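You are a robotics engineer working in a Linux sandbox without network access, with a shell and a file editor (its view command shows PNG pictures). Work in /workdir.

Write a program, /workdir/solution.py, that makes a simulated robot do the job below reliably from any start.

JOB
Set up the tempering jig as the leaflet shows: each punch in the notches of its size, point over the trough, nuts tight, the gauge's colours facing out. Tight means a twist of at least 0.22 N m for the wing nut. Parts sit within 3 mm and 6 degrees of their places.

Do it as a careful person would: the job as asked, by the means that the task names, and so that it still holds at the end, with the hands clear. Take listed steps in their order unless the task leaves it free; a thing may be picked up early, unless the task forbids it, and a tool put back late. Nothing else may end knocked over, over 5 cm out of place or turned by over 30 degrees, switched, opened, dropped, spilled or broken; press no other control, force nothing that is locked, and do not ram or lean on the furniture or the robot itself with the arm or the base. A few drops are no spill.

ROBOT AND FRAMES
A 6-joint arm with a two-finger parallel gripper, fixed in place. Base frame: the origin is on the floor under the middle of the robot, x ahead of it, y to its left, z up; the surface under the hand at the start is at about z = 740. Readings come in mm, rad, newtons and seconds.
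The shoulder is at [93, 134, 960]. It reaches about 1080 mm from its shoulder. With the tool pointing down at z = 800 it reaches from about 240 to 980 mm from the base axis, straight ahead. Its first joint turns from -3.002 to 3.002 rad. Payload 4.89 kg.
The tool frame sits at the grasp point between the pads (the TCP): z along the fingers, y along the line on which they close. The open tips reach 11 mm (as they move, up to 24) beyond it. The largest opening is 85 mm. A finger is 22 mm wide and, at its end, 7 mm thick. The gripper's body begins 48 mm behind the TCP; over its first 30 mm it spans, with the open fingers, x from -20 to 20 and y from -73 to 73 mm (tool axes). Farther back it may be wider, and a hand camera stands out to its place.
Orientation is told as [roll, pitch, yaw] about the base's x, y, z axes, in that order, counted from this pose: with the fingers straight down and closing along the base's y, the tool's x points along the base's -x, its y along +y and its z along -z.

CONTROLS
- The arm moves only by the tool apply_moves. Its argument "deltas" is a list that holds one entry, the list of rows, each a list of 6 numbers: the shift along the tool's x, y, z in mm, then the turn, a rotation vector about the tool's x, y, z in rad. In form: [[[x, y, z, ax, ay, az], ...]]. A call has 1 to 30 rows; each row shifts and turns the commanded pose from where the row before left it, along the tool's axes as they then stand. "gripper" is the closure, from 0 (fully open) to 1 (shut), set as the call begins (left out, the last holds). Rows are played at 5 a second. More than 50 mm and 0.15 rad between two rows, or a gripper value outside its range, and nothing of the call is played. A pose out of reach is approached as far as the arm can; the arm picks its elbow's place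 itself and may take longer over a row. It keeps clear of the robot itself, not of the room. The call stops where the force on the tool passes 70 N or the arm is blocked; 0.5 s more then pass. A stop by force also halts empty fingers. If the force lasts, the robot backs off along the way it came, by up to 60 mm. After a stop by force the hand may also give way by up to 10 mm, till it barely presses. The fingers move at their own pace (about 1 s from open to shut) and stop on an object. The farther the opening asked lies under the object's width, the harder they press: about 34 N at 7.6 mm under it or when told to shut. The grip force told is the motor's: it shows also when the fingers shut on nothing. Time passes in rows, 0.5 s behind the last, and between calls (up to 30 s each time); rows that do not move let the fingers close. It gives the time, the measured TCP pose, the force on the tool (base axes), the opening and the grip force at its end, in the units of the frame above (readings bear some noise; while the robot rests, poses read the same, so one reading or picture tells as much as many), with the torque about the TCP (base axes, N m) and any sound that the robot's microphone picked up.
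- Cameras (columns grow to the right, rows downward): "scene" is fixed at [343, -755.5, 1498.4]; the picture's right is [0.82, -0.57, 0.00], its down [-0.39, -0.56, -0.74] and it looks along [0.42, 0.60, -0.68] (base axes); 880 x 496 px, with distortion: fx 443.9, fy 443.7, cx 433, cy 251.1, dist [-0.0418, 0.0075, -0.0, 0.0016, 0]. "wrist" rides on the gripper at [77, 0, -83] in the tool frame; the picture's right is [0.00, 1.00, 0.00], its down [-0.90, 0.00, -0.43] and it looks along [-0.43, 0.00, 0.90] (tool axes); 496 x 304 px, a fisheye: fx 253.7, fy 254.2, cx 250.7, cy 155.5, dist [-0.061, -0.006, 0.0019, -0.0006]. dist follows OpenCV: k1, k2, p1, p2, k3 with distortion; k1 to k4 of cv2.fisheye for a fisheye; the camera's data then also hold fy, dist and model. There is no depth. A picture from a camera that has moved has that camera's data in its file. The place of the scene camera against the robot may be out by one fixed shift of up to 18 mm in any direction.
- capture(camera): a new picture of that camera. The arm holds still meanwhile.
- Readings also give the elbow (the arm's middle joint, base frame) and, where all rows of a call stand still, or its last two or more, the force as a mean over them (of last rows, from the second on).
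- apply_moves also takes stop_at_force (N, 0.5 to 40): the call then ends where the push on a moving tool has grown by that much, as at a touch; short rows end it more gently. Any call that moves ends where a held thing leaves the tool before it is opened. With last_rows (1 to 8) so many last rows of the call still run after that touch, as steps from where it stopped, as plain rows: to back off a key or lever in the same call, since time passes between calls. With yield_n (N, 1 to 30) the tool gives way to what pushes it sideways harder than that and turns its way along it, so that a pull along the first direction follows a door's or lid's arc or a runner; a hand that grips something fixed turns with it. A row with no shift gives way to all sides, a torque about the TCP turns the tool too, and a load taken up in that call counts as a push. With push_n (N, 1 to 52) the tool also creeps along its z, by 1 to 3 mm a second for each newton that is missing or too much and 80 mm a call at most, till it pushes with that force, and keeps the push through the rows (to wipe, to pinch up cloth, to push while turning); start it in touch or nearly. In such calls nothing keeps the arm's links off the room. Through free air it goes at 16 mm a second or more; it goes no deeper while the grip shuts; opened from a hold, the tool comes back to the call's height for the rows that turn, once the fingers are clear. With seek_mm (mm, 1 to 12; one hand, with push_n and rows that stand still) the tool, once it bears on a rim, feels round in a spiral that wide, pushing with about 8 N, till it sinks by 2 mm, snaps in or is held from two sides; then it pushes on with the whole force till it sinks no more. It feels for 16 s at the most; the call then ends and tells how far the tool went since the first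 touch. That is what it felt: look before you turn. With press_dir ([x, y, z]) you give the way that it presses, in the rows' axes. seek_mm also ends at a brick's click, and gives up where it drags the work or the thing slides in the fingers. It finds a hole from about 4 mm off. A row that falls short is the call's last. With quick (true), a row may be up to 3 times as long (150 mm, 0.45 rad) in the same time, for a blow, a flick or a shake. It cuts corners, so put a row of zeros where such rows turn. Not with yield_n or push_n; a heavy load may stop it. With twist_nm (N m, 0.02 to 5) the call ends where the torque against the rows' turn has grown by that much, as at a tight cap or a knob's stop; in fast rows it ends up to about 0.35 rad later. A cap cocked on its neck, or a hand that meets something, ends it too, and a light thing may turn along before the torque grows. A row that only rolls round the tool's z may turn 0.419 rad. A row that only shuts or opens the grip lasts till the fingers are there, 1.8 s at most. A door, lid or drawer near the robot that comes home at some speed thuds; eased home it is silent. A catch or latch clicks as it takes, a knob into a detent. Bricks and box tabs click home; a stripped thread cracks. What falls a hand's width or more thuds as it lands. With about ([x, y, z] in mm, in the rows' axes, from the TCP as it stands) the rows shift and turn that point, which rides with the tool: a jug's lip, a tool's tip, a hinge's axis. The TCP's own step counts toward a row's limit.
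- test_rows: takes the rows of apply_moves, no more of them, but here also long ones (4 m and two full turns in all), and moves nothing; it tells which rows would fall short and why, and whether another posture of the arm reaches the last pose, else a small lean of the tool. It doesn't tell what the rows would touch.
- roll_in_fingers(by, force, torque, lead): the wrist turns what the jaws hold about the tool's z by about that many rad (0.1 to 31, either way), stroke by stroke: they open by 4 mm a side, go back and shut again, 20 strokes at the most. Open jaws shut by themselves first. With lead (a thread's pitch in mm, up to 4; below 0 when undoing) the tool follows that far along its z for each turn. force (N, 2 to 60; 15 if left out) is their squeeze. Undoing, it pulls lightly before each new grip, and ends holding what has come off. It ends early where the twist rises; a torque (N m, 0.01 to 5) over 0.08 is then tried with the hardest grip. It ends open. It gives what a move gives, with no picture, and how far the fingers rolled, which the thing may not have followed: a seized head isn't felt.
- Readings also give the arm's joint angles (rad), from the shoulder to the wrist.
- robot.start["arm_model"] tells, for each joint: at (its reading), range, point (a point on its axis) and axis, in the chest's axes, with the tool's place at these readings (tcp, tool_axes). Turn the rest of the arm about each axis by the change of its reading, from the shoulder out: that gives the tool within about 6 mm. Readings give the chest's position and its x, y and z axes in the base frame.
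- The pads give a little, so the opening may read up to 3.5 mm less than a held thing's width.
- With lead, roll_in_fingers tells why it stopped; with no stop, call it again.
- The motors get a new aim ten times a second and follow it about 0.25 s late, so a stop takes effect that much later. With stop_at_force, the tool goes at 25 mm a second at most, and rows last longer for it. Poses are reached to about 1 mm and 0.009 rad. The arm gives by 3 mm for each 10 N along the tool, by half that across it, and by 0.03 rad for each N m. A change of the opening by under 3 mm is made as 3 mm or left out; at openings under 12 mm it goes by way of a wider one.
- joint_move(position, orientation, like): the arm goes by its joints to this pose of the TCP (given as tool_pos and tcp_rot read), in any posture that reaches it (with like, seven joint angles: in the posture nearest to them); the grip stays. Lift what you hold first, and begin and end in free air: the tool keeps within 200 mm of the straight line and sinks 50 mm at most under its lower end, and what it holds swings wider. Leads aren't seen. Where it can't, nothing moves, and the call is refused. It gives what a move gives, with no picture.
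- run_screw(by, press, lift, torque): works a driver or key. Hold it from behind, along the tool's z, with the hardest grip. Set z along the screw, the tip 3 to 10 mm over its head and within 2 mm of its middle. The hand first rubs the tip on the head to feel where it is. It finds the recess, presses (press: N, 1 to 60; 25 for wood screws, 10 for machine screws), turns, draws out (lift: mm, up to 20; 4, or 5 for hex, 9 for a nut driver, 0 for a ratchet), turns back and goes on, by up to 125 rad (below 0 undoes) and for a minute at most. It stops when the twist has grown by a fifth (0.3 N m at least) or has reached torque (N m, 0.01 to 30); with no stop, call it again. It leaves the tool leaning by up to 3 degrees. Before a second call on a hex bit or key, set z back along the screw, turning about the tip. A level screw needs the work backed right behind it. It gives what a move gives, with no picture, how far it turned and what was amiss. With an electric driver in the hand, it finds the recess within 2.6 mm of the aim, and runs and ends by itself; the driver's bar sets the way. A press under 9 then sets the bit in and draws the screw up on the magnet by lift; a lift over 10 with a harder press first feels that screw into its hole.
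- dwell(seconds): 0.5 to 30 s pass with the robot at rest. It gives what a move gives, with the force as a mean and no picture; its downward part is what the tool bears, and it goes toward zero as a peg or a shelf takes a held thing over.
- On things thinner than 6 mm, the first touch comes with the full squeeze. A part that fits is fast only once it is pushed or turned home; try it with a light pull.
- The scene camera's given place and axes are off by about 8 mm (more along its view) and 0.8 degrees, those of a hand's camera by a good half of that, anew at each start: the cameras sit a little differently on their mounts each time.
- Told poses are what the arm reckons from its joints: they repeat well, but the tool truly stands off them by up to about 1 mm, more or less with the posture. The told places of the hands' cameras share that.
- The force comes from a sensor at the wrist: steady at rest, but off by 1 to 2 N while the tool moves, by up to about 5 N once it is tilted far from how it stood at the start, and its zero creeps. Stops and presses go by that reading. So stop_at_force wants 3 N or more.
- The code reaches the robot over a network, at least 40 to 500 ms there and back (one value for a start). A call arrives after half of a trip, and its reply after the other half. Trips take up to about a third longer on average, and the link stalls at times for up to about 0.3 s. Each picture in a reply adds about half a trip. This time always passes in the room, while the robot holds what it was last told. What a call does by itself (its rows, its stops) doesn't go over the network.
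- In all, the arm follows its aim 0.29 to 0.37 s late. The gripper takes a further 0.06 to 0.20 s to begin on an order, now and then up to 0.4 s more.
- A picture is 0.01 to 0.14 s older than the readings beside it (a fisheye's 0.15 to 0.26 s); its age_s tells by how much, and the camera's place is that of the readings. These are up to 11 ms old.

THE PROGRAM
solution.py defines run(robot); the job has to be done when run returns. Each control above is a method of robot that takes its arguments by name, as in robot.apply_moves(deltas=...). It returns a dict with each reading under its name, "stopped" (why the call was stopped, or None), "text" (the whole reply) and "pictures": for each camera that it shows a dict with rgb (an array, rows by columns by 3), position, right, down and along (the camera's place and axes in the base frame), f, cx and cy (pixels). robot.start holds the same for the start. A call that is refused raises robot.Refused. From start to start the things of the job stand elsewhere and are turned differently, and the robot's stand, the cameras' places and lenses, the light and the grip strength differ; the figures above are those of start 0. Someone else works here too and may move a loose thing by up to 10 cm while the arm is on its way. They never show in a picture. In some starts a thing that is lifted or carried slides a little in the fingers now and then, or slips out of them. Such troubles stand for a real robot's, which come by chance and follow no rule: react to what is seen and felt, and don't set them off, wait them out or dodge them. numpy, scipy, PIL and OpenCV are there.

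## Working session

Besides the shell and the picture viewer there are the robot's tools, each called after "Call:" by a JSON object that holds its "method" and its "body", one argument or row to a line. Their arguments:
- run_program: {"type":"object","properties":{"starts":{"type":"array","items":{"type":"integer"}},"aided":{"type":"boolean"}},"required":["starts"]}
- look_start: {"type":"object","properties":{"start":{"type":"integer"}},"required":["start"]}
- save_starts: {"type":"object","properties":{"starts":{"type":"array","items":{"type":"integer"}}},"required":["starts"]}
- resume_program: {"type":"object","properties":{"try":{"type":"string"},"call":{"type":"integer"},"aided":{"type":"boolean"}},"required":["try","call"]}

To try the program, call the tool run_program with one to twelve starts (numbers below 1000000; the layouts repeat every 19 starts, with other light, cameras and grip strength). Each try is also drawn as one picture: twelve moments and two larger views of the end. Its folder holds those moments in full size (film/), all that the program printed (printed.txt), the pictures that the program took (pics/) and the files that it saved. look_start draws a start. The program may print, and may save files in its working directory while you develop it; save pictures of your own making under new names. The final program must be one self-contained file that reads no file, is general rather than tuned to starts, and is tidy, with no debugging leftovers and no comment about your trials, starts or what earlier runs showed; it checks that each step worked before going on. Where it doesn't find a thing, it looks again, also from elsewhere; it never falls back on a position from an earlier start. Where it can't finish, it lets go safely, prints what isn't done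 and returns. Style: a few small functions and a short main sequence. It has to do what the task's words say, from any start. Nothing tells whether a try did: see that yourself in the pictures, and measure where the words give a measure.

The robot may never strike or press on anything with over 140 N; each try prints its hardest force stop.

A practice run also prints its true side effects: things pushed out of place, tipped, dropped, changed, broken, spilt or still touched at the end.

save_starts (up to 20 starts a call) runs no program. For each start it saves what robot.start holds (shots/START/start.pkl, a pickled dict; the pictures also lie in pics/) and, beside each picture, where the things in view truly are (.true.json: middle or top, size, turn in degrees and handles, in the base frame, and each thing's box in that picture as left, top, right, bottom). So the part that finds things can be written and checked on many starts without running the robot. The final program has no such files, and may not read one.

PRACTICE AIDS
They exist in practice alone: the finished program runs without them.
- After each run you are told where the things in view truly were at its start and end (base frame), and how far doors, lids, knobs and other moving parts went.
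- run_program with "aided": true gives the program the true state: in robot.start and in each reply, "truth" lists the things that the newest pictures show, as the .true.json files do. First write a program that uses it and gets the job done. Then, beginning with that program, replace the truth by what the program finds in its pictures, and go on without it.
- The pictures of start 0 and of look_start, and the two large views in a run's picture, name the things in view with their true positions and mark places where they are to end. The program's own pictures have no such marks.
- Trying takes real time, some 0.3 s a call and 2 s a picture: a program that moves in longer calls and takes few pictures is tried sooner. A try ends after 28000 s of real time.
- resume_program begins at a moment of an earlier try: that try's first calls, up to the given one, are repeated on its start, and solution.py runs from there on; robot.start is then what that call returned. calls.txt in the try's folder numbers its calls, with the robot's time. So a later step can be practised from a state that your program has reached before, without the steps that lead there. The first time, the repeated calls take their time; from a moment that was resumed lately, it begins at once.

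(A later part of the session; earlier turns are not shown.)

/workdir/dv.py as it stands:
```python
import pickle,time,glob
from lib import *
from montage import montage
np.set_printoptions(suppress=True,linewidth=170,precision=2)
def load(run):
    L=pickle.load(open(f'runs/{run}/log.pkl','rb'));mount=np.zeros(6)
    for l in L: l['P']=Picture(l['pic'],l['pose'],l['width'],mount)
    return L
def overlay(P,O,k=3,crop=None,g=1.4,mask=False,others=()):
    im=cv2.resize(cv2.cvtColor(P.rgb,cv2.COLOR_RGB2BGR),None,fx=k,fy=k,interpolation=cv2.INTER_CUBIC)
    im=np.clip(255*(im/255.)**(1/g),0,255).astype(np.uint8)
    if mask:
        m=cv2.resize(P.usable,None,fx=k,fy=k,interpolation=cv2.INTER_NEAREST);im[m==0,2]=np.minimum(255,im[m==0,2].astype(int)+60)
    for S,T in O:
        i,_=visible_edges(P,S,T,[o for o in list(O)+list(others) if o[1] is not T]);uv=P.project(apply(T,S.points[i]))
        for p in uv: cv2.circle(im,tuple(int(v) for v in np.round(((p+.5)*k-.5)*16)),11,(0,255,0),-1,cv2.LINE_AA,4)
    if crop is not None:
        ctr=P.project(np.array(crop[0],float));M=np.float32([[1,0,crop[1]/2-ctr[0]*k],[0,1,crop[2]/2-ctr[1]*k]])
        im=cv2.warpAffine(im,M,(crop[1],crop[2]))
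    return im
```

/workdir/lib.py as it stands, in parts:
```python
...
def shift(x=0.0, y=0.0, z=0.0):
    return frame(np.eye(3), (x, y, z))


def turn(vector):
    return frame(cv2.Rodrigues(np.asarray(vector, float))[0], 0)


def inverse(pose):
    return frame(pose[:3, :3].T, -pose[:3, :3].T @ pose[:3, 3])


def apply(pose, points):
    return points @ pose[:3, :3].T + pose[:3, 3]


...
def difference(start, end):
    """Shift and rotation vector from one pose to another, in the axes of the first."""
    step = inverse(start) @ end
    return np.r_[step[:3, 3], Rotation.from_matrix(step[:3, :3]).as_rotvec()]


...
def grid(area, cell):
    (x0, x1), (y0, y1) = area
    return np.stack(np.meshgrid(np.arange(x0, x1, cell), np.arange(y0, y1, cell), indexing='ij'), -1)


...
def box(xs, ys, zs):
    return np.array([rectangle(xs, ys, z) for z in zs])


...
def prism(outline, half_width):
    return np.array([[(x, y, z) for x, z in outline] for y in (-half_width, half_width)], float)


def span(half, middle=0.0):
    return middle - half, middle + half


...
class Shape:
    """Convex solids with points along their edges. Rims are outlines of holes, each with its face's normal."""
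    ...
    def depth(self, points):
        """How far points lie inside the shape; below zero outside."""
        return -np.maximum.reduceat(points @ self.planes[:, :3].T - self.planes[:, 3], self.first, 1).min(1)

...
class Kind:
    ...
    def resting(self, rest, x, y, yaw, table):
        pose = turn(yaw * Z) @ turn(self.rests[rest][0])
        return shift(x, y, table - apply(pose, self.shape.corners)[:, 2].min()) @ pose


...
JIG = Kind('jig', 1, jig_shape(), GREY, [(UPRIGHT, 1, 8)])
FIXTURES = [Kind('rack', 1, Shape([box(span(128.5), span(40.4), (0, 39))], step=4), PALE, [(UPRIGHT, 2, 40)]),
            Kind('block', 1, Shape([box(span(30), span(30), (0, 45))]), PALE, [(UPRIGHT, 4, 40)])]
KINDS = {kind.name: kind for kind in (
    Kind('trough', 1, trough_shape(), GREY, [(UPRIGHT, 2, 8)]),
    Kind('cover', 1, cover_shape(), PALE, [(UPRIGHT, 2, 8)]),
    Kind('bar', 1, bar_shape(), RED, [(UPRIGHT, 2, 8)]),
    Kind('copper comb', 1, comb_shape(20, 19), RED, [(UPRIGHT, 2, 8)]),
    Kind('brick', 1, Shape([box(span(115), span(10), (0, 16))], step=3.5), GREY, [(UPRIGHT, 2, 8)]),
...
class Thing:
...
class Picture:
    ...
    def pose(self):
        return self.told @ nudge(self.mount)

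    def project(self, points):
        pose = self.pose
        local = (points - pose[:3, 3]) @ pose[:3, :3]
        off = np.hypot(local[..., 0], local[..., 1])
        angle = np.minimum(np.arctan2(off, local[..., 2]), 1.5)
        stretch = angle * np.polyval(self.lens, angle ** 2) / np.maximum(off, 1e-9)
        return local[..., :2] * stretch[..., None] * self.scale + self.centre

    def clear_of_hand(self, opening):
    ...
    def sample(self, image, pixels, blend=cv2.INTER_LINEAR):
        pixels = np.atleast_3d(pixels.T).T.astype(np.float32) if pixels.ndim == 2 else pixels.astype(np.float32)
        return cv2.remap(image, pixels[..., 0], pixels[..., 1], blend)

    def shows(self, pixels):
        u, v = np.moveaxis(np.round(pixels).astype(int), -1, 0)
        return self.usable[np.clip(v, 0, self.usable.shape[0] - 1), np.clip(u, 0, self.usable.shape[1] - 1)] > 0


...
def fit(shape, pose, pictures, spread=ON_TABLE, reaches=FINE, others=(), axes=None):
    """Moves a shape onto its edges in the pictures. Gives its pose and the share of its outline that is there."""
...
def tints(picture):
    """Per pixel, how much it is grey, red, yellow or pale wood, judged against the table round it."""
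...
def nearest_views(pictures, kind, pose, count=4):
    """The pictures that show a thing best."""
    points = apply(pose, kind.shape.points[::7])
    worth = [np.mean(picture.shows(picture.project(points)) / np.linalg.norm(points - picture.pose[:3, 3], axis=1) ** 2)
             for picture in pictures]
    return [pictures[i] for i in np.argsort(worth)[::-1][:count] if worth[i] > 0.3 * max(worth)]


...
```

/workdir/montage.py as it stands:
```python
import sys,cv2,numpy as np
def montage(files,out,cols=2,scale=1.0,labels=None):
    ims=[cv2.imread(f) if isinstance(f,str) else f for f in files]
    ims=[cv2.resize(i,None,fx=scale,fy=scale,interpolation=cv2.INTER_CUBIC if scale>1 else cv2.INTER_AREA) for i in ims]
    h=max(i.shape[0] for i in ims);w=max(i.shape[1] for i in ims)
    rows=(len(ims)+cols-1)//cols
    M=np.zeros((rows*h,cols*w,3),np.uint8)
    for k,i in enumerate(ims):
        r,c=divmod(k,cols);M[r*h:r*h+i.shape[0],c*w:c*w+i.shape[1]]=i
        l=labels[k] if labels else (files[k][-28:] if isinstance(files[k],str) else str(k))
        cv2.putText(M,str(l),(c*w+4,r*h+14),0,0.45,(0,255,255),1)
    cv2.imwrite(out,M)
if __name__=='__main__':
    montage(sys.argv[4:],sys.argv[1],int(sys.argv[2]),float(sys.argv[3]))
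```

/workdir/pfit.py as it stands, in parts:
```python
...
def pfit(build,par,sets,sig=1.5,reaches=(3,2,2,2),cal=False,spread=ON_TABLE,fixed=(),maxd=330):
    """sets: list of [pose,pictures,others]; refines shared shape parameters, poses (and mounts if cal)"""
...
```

View /workdir/tmp/a.png

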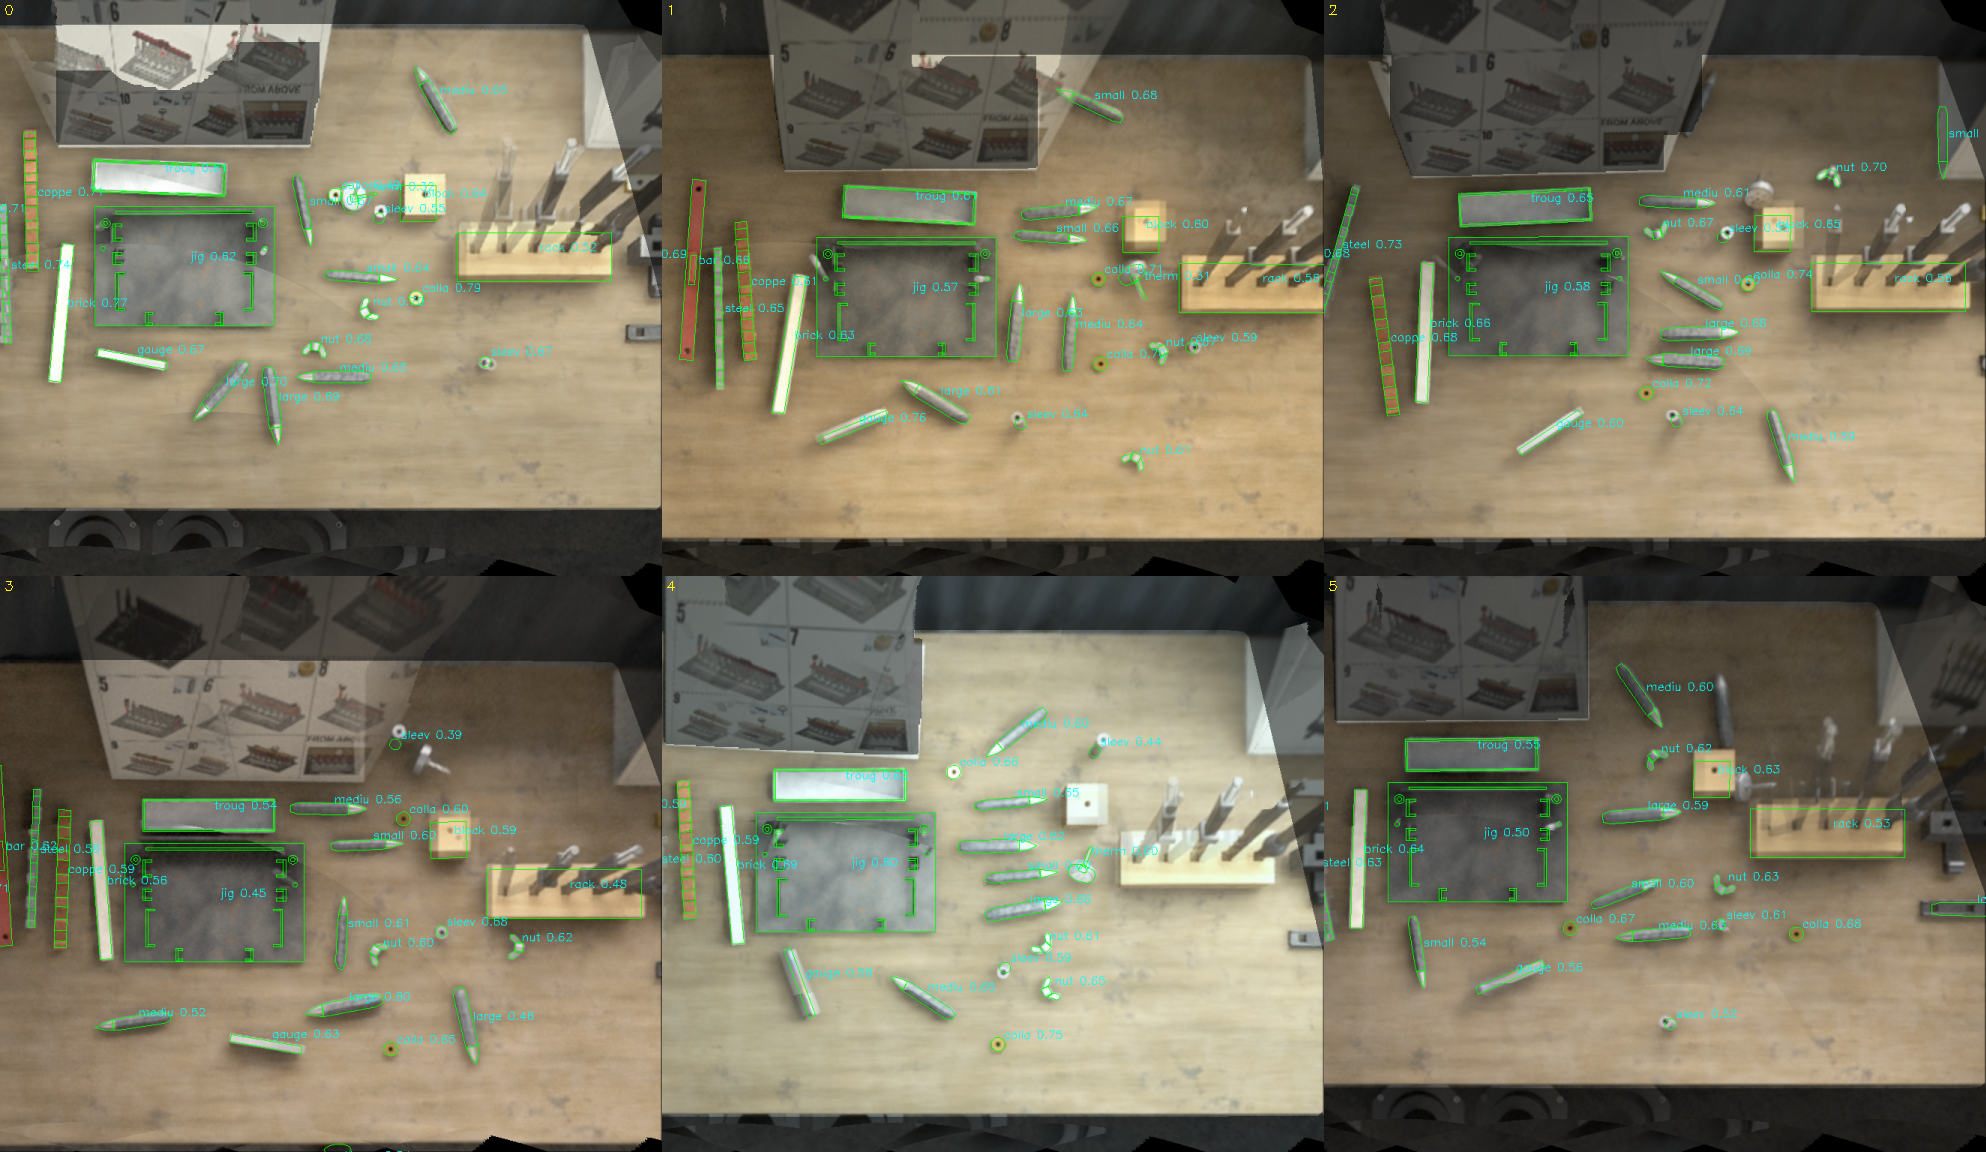

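```bash
cd /workdir; export OMP_NUM_THREADS=1 OPENBLAS_NUM_THREADS=1; cat >> dv.py <<'EOF'
def runname(s): return f'008_start{s}' if s<10 else f'009_start{s}'
def loadfound(s):
    L=load(runname(s));d=pickle.load(open(f'tmp/found{s}.pkl','rb'));L[0]['P'].mount[:]=d['mount']
    for l in L:l['P'].usable=l['P'].clear_of_hand(l['width'])
    K={k.name:k for k in [JIG,*FIXTURES,*KINDS.values()]}
    return [l['P'] for l in L if l['tag']=='survey'],[Thing(K[n],p,m) for n,p,m in d['things']],d['outline']
EOF
cat > t8.py <<'EOF'
from dv import *
ims=[]
k=KINDS['thermometer']
for s,(x,y) in ((3,(812,-385)),(4,(680,-590)),(7,(815,-530)),(12,(778,-500))):
    S,F,T=loadfound(s);p=k.resting(0,x,y,0,T.height)
    V=nearest_views(S,k,p,3)
    for v in V: ims.append(overlay(v,[],4,([x,y,755],380,300)))
    v=V[0];t=cv2.resize((tints(v)[...,[0,3,1]]*255).astype(np.uint8),None,fx=4,fy=4);c=v.project(np.array([x,y,755.]))
    ims.append(cv2.warpAffine(t,np.float32([[1,0,190-c[0]*4],[0,1,150-c[1]*4]]),(380,300)))
montage(ims,'tmp/a.png',4,1)
EOF
python t8.py
```

```text
(no output)
```

View /workdir/tmp/a.png

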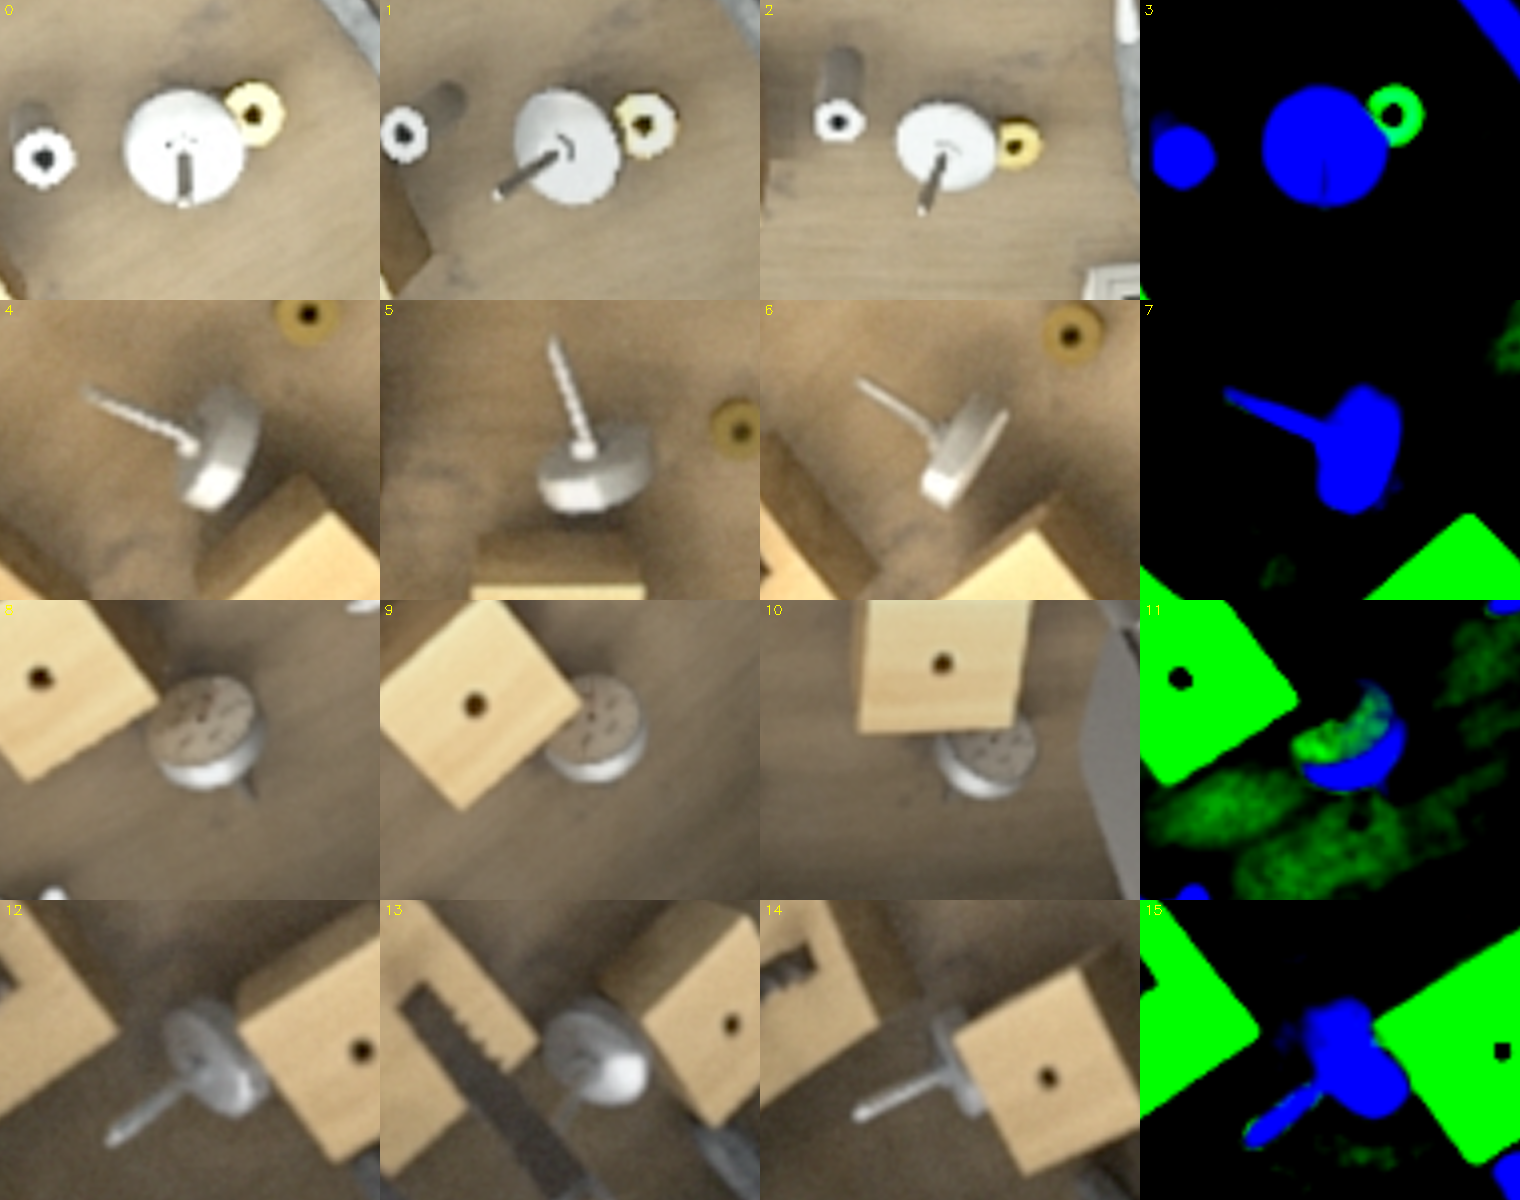

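```bash
cd /workdir; export OMP_NUM_THREADS=1 OPENBLAS_NUM_THREADS=1; cat pfit.py; cat > t8.py <<'EOF'
from dv import *
S,F,T=loadfound(4);J=F[0].pose
def leaf(a=0.45,L=297,D=200): return Shape([prism([(0,0),(L*np.sin(a),L*np.cos(a)),(D,0)],210)],step=8)
sh=leaf();p=J@shift(225,10,0)
R=[f for f in F if f.kind.name=='rack'][0]
pk=Shape([box(span(7,x),span(7),(39,215)) for x in (-96,-48,0,48,96)],step=5)
ims=[overlay(S[i],[(sh,p),(pk,R.pose),R.model],1.6) for i in (2,7,9,11,13,14,5,4)]
montage(ims,'tmp/a.png',3,0.8)
EOF
python t8.py
```

```text
from dv import *
def pfit(build,par,sets,sig=1.5,reaches=(3,2,2,2),cal=False,spread=ON_TABLE,fixed=(),maxd=330):
    """sets: list of [pose,pictures,others]; refines shared shape parameters, poses (and mounts if cal)"""
    keys=[k for k in par if k not in fixed];rng=np.random.default_rng(0)
    par={k:v+(rng.uniform(-.01,.01) if k in keys else 0) for k,v in par.items()};p0=dict(par);nk=len(keys);ns=12 if cal else 6
    sp=np.r_[[sig]*nk,np.tile(np.r_[spread,[8,8,8,.015,.015,.015]][:ns],len(sets))];moved=np.zeros(len(sp))
    for reach in reaches:
        S=build(par);D=[]
        for k in keys:
            for h in (1e-4,-1e-4,1e-6):
                Q=build({**par,k:par[k]+h}).points
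                if Q.shape==S.points.shape: D.append((Q-S.points)/h);break
            else: D.append(0*S.points)
        D=np.stack(D,1);B=[]
        for j,(T,pics,oth) in enumerate(sets):
            for P in pics:
                i,_=visible_edges(P,S,T,oth);i=i[np.linalg.norm(apply(T,S.points[i])-P.pose[:3,3],axis=1)<maxd]
                if len(i)<5: continue
                pts,g,off,st=match_edges(P,S,T,i,reach);R=np.zeros((len(i),len(sp)))
                R[:,:nk]=(D[i]*(g@T[:3,:3])[:,None]).sum(2);o=nk+ns*j
                R[:,o:o+6]=motion_rows(pts,g,frame(np.eye(3),T[:3,3]))
                if cal:R[:,o+6:o+12]=-motion_rows(pts,g,P.pose)
                B.append((R,off,st))
        R,off,st=map(np.concatenate,zip(*B));x=robust_step(R,off,st,reach,sp,moved);moved+=x
        for k,d in zip(keys,x):par[k]+=d
        for j,s in enumerate(sets):
            o=nk+ns*j;pv=frame(np.eye(3),s[0][:3,3]);s[0]=pv@nudge(x[o:o+6])@inverse(pv)@s[0]
            if cal:s[1][0].mount+=x[o+6:o+12]
    print('n',len(off),'med',np.median(abs((R@x-off)[st>.5])).round(3),{k:round(float(par[k]),2) for k in keys})
    return par
```

View /workdir/tmp/a.png

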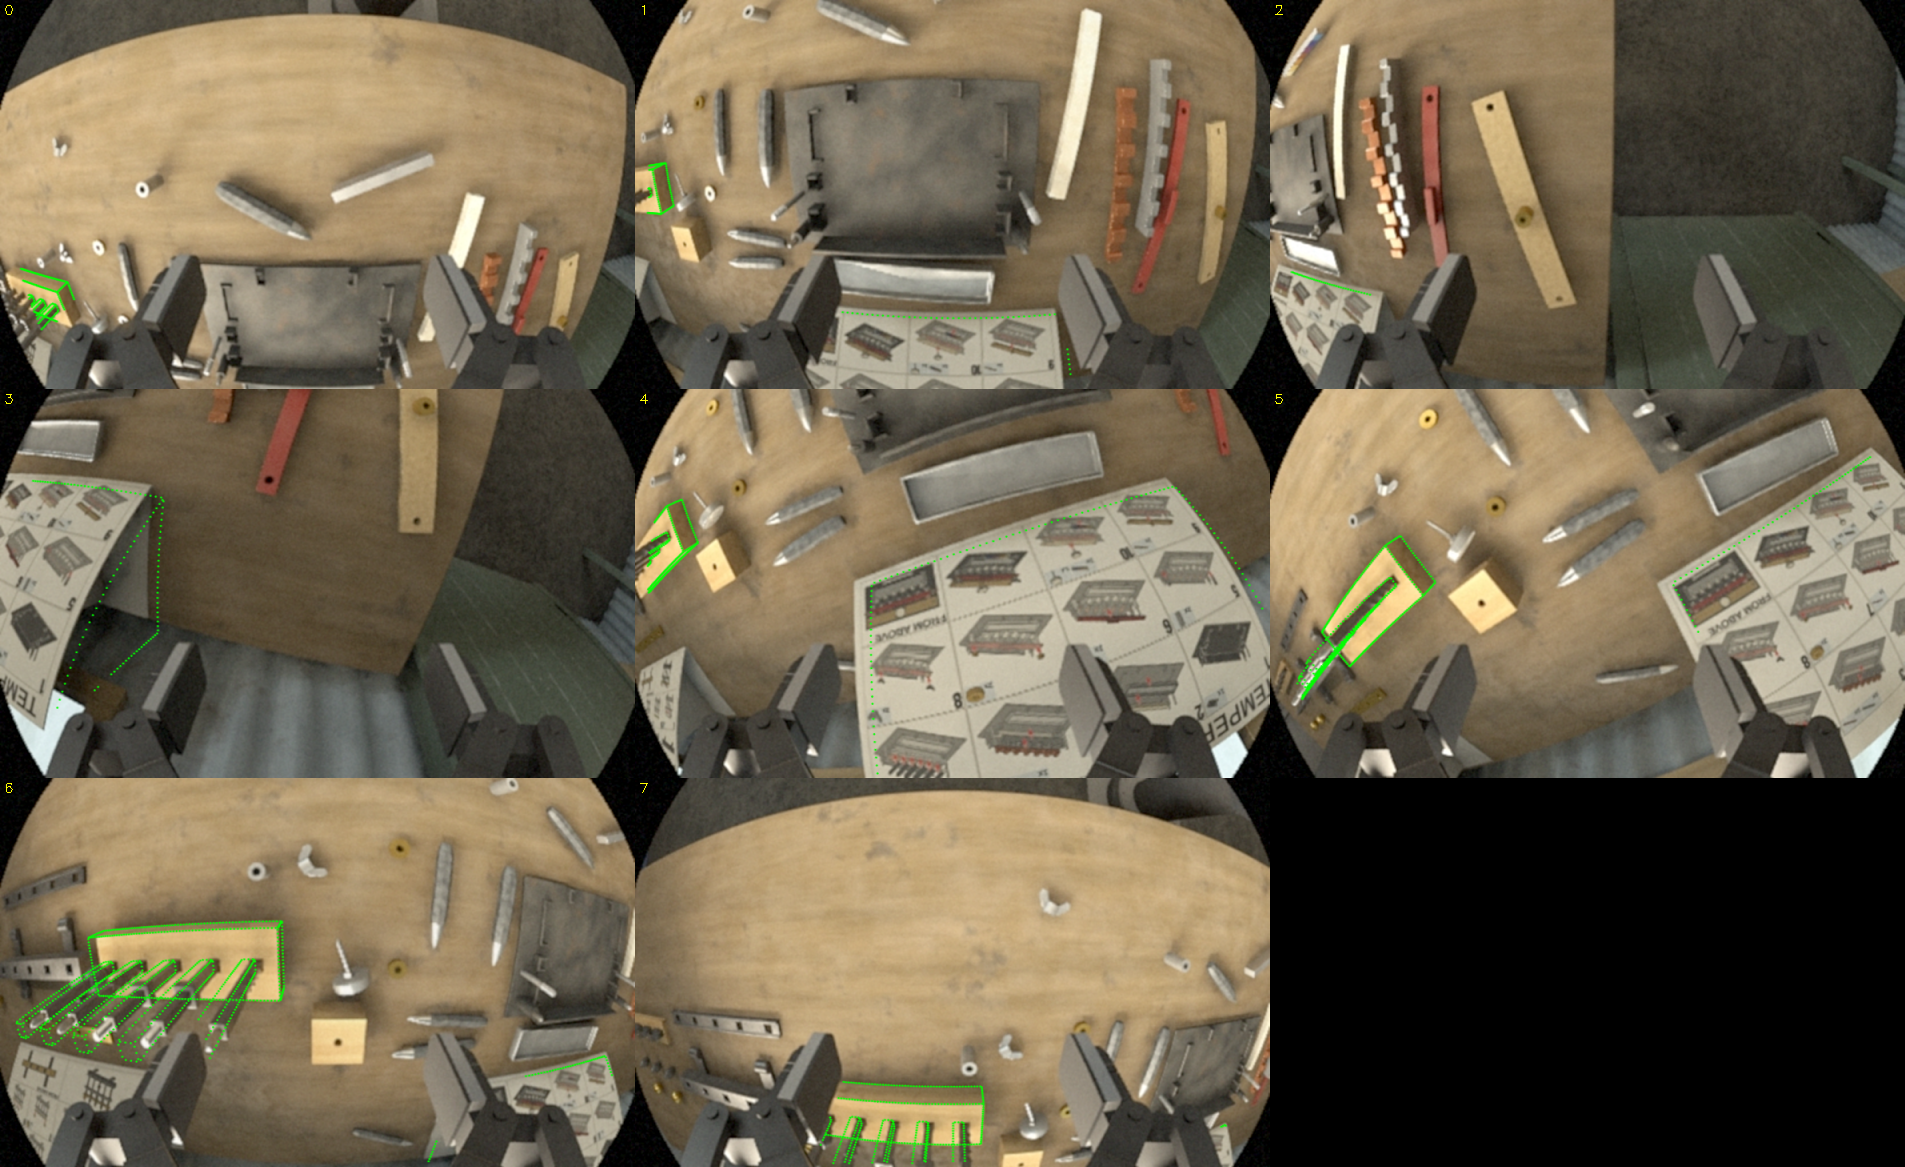

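```bash
cd /workdir; export OMP_NUM_THREADS=1 OPENBLAS_NUM_THREADS=1; cat > t8.py <<'EOF'
from pfit import *
def leaf(p): return Shape([prism([(0,0),(p['tx'],p['tz']),(p['tx']+2,p['tz']-1),(2.3,0)],p['w']),box((3,p['D']),span(p['w']),(0,2))],step=8)
par=dict(tx=129,tz=267,w=210,D=150)
sets=[]
for s in (4,0,11,14,2,7):
    S,F,T=loadfound(s);J=F[0].pose;sh=leaf(par);best=(0,)
    for dy in (-15,0,15,30):
      for yaw in (-.05,0,.05):
        p,sup=fit(sh,J@shift(222,dy,0)@turn(yaw*Z),S[6:],(15,15,.01,1e-4,1e-4,.1),(10,8,6,4,3))
        if sup>best[0]:best=(sup,p)
    print(s,best[0],difference(J,best[1]));sets.append([best[1],S[6:],[]])
par=pfit(leaf,par,sets,sig=20,reaches=(14,12,10,8,6,4,3,3),maxd=600)
sh=leaf(par)
print([round(fit(sh,p,S)[1],2) for p,S,_ in sets])
ims=[overlay(sets[k][1][i],[(sh,sets[k][0])],1.3) for k,i in ((0,5),(0,6),(0,7),(2,5),(2,7),(2,8))]
montage(ims,'tmp/a.png',3,0.8)
EOF
python t8.py
```

```text
4 0.7023850714394388 [212.7   -7.27  -0.01   0.     0.     0.01]
0 0.43885061929737257 [223.45  26.77  -0.01   0.     0.    -0.03]
11 0.22257933208982353 [220.9  -23.44   0.02   0.     0.     0.02]
14 0.4606667671202844 [220.79 -12.84  -0.     0.     0.     0.01]
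2 0.40461733279064904 [219.99 -16.41   0.    -0.    -0.    -0.01]
7 0.4503857905105949 [220.63  -0.63   0.     0.     0.     0.02]
n 5514 med 0.466 {'tx': 128.83, 'tz': 263.47, 'w': 210.27, 'D': 169.01}
[np.float64(0.71), np.float64(0.46), np.float64(0.22), np.float64(0.72), np.float64(0.48), np.float64(0.44)]
```

View /workdir/tmp/a.png

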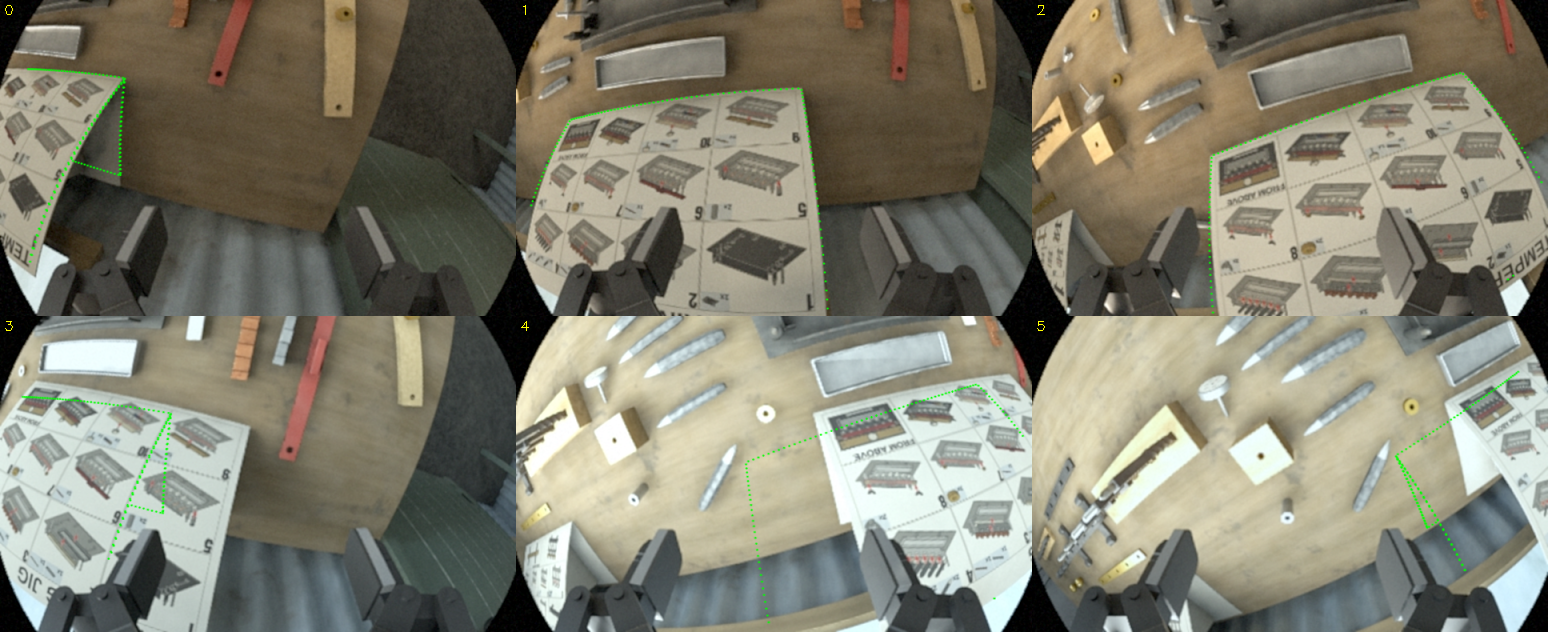

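```bash
cd /workdir; export OMP_NUM_THREADS=1 OPENBLAS_NUM_THREADS=1; cat > t8.py <<'EOF'
from dv import *
for s in range(19):
    S,F,T=loadfound(s);J=F[0].pose
    def col(pts):
        out=[]
        for P in S:
            c=np.log(cv2.GaussianBlur(P.rgb.astype(np.float32),(0,0),1.5)+6);px=P.project(pts);ok=P.shows(px)&(np.linalg.norm(pts-P.pose[:3,3],axis=1)<480)
            v=P.sample(c,px).reshape(-1,3)[ok];out.append(np.c_[v.mean(1),v[:,0]-v[:,2],v[:,1]-(v[:,0]+v[:,2])/2])
        return np.concatenate(out)
    g=grid(((-380,400),(-480,550)),15).reshape(-1,2);g=g[~((g[:,0]>-120)&(abs(g[:,1]-20)<330))]
    pts=apply(J,np.c_[g,0*g[:,0]]);pts=pts[np.all([f.kind.shape.depth(apply(inverse(f.pose),pts))<-30 for f in F],0)]
    w=col(pts);g=grid(((15,60),(-120,150)),10).reshape(-1,2);l=col(apply(J,np.c_[220+g[:,0],g[:,1],2*g[:,0]]))
    g=grid(((-20,20),(-20,20)),6).reshape(-1,2);b=col(apply(J,np.c_[g+(112,-395),45+0*g[:,0]]))
    print(s,'wood L',np.percentile(w[:,0],(5,50,95)),'warm',np.percentile(w[:,1],(3,50,97)),'leaf',np.percentile(w[:,2],(3,50,97)),'paper',np.median(l,0),np.percentile(l[:,1],90).round(2),'block',np.median(b,0))
EOF
python t8.py
```

```text
0 wood L [4.22 4.85 5.15] warm [0.44 0.49 0.55] leaf [0.06 0.07 0.08] paper [4.91 0.2  0.04] 0.32 block [4.98 0.65 0.11]
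1 wood L [4.46 4.86 5.11] warm [0.46 0.52 0.57] leaf [0.04 0.05 0.07] paper [5.11 0.17 0.02] 0.3 block [5.48 0.23 0.1 ]
2 wood L [3.66 4.57 4.89] warm [0.46 0.58 0.64] leaf [0.03 0.05 0.07] paper [4.63 0.17 0.02] 0.24 block [5.07 0.72 0.1 ]
3 wood L [4.44 4.78 4.99] warm [0.37 0.43 0.48] leaf [0.06 0.08 0.09] paper [5.09 0.09 0.04] 0.23 block [5.35 0.33 0.13]
4 wood L [3.92 4.76 5.  ] warm [0.54 0.61 0.67] leaf [0.08 0.1  0.11] paper [4.91 0.21 0.06] 0.3 block [5.23 0.68 0.14]
5 wood L [4.12 4.71 4.92] warm [0.51 0.56 0.61] leaf [0.06 0.07 0.08] paper [4.94 0.21 0.03] 0.32 block [4.82 0.53 0.07]
6 wood L [4.03 4.69 5.04] warm [0.47 0.54 0.6 ] leaf [0.03 0.05 0.07] paper [4.66 0.27 0.02] 0.42 block [5.05 0.66 0.09]
7 wood L [3.76 4.67 4.99] warm [0.4  0.47 0.53] leaf [0.05 0.07 0.09] paper [4.66 0.11 0.03] 0.21 block [5.15 0.53 0.11]
8 wood L [3.53 4.56 4.92] warm [0.39 0.48 0.61] leaf [0.02 0.05 0.07] paper [4.41 0.24 0.02] 0.34 block [5.19 0.54 0.08]
9 wood L [4.31 4.77 5.12] warm [0.43 0.49 0.55] leaf [0.03 0.05 0.06] paper [5.16 0.15 0.01] 0.24 block [5.39 0.22 0.08]
10 wood L [4.09 5.11 5.31] warm [0.45 0.52 0.62] leaf [0.03 0.05 0.07] paper [4.91 0.29 0.02] 0.4 block [5.46 0.28 0.13]
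11 wood L [4.5  5.   5.26] warm [0.15 0.29 0.36] leaf [0.08 0.09 0.11] paper [ 5.24 -0.05  0.06] 0.12 block [ 5.52 -0.    0.06]
12 wood L [3.72 4.64 4.94] warm [0.35 0.41 0.47] leaf [0.03 0.05 0.07] paper [4.62 0.04 0.03] 0.16 block [5.01 0.57 0.09]
13 wood L [3.83 4.6  4.87] warm [0.32 0.41 0.48] leaf [0.05 0.07 0.09] paper [ 4.82 -0.02  0.04] 0.07 block [4.99 0.57 0.12]
14 wood L [3.75 4.54 4.84] warm [0.45 0.53 0.59] leaf [0.05 0.06 0.08] paper [4.61 0.11 0.03] 0.19 block [4.99 0.69 0.11]
15 wood L [3.94 4.71 5.03] warm [0.49 0.55 0.6 ] leaf [0.07 0.09 0.11] paper [4.73 0.22 0.06] 0.31 block [5.19 0.65 0.13]
16 wood L [4.29 5.   5.23] warm [0.43 0.5  0.57] leaf [0.06 0.08 0.09] paper [4.97 0.2  0.04] 0.36 block [5.45 0.26 0.12]
17 wood L [3.94 4.64 4.89] warm [0.21 0.27 0.32] leaf [0.05 0.06 0.08] paper [ 4.74 -0.02  0.04] 0.06 block [5.26 0.4  0.1 ]
18 wood L [4.17 4.82 5.09] warm [0.37 0.43 0.48] leaf [0.03 0.05 0.06] paper [4.94 0.12 0.01] 0.2 block [5.43 0.31 0.11]
```

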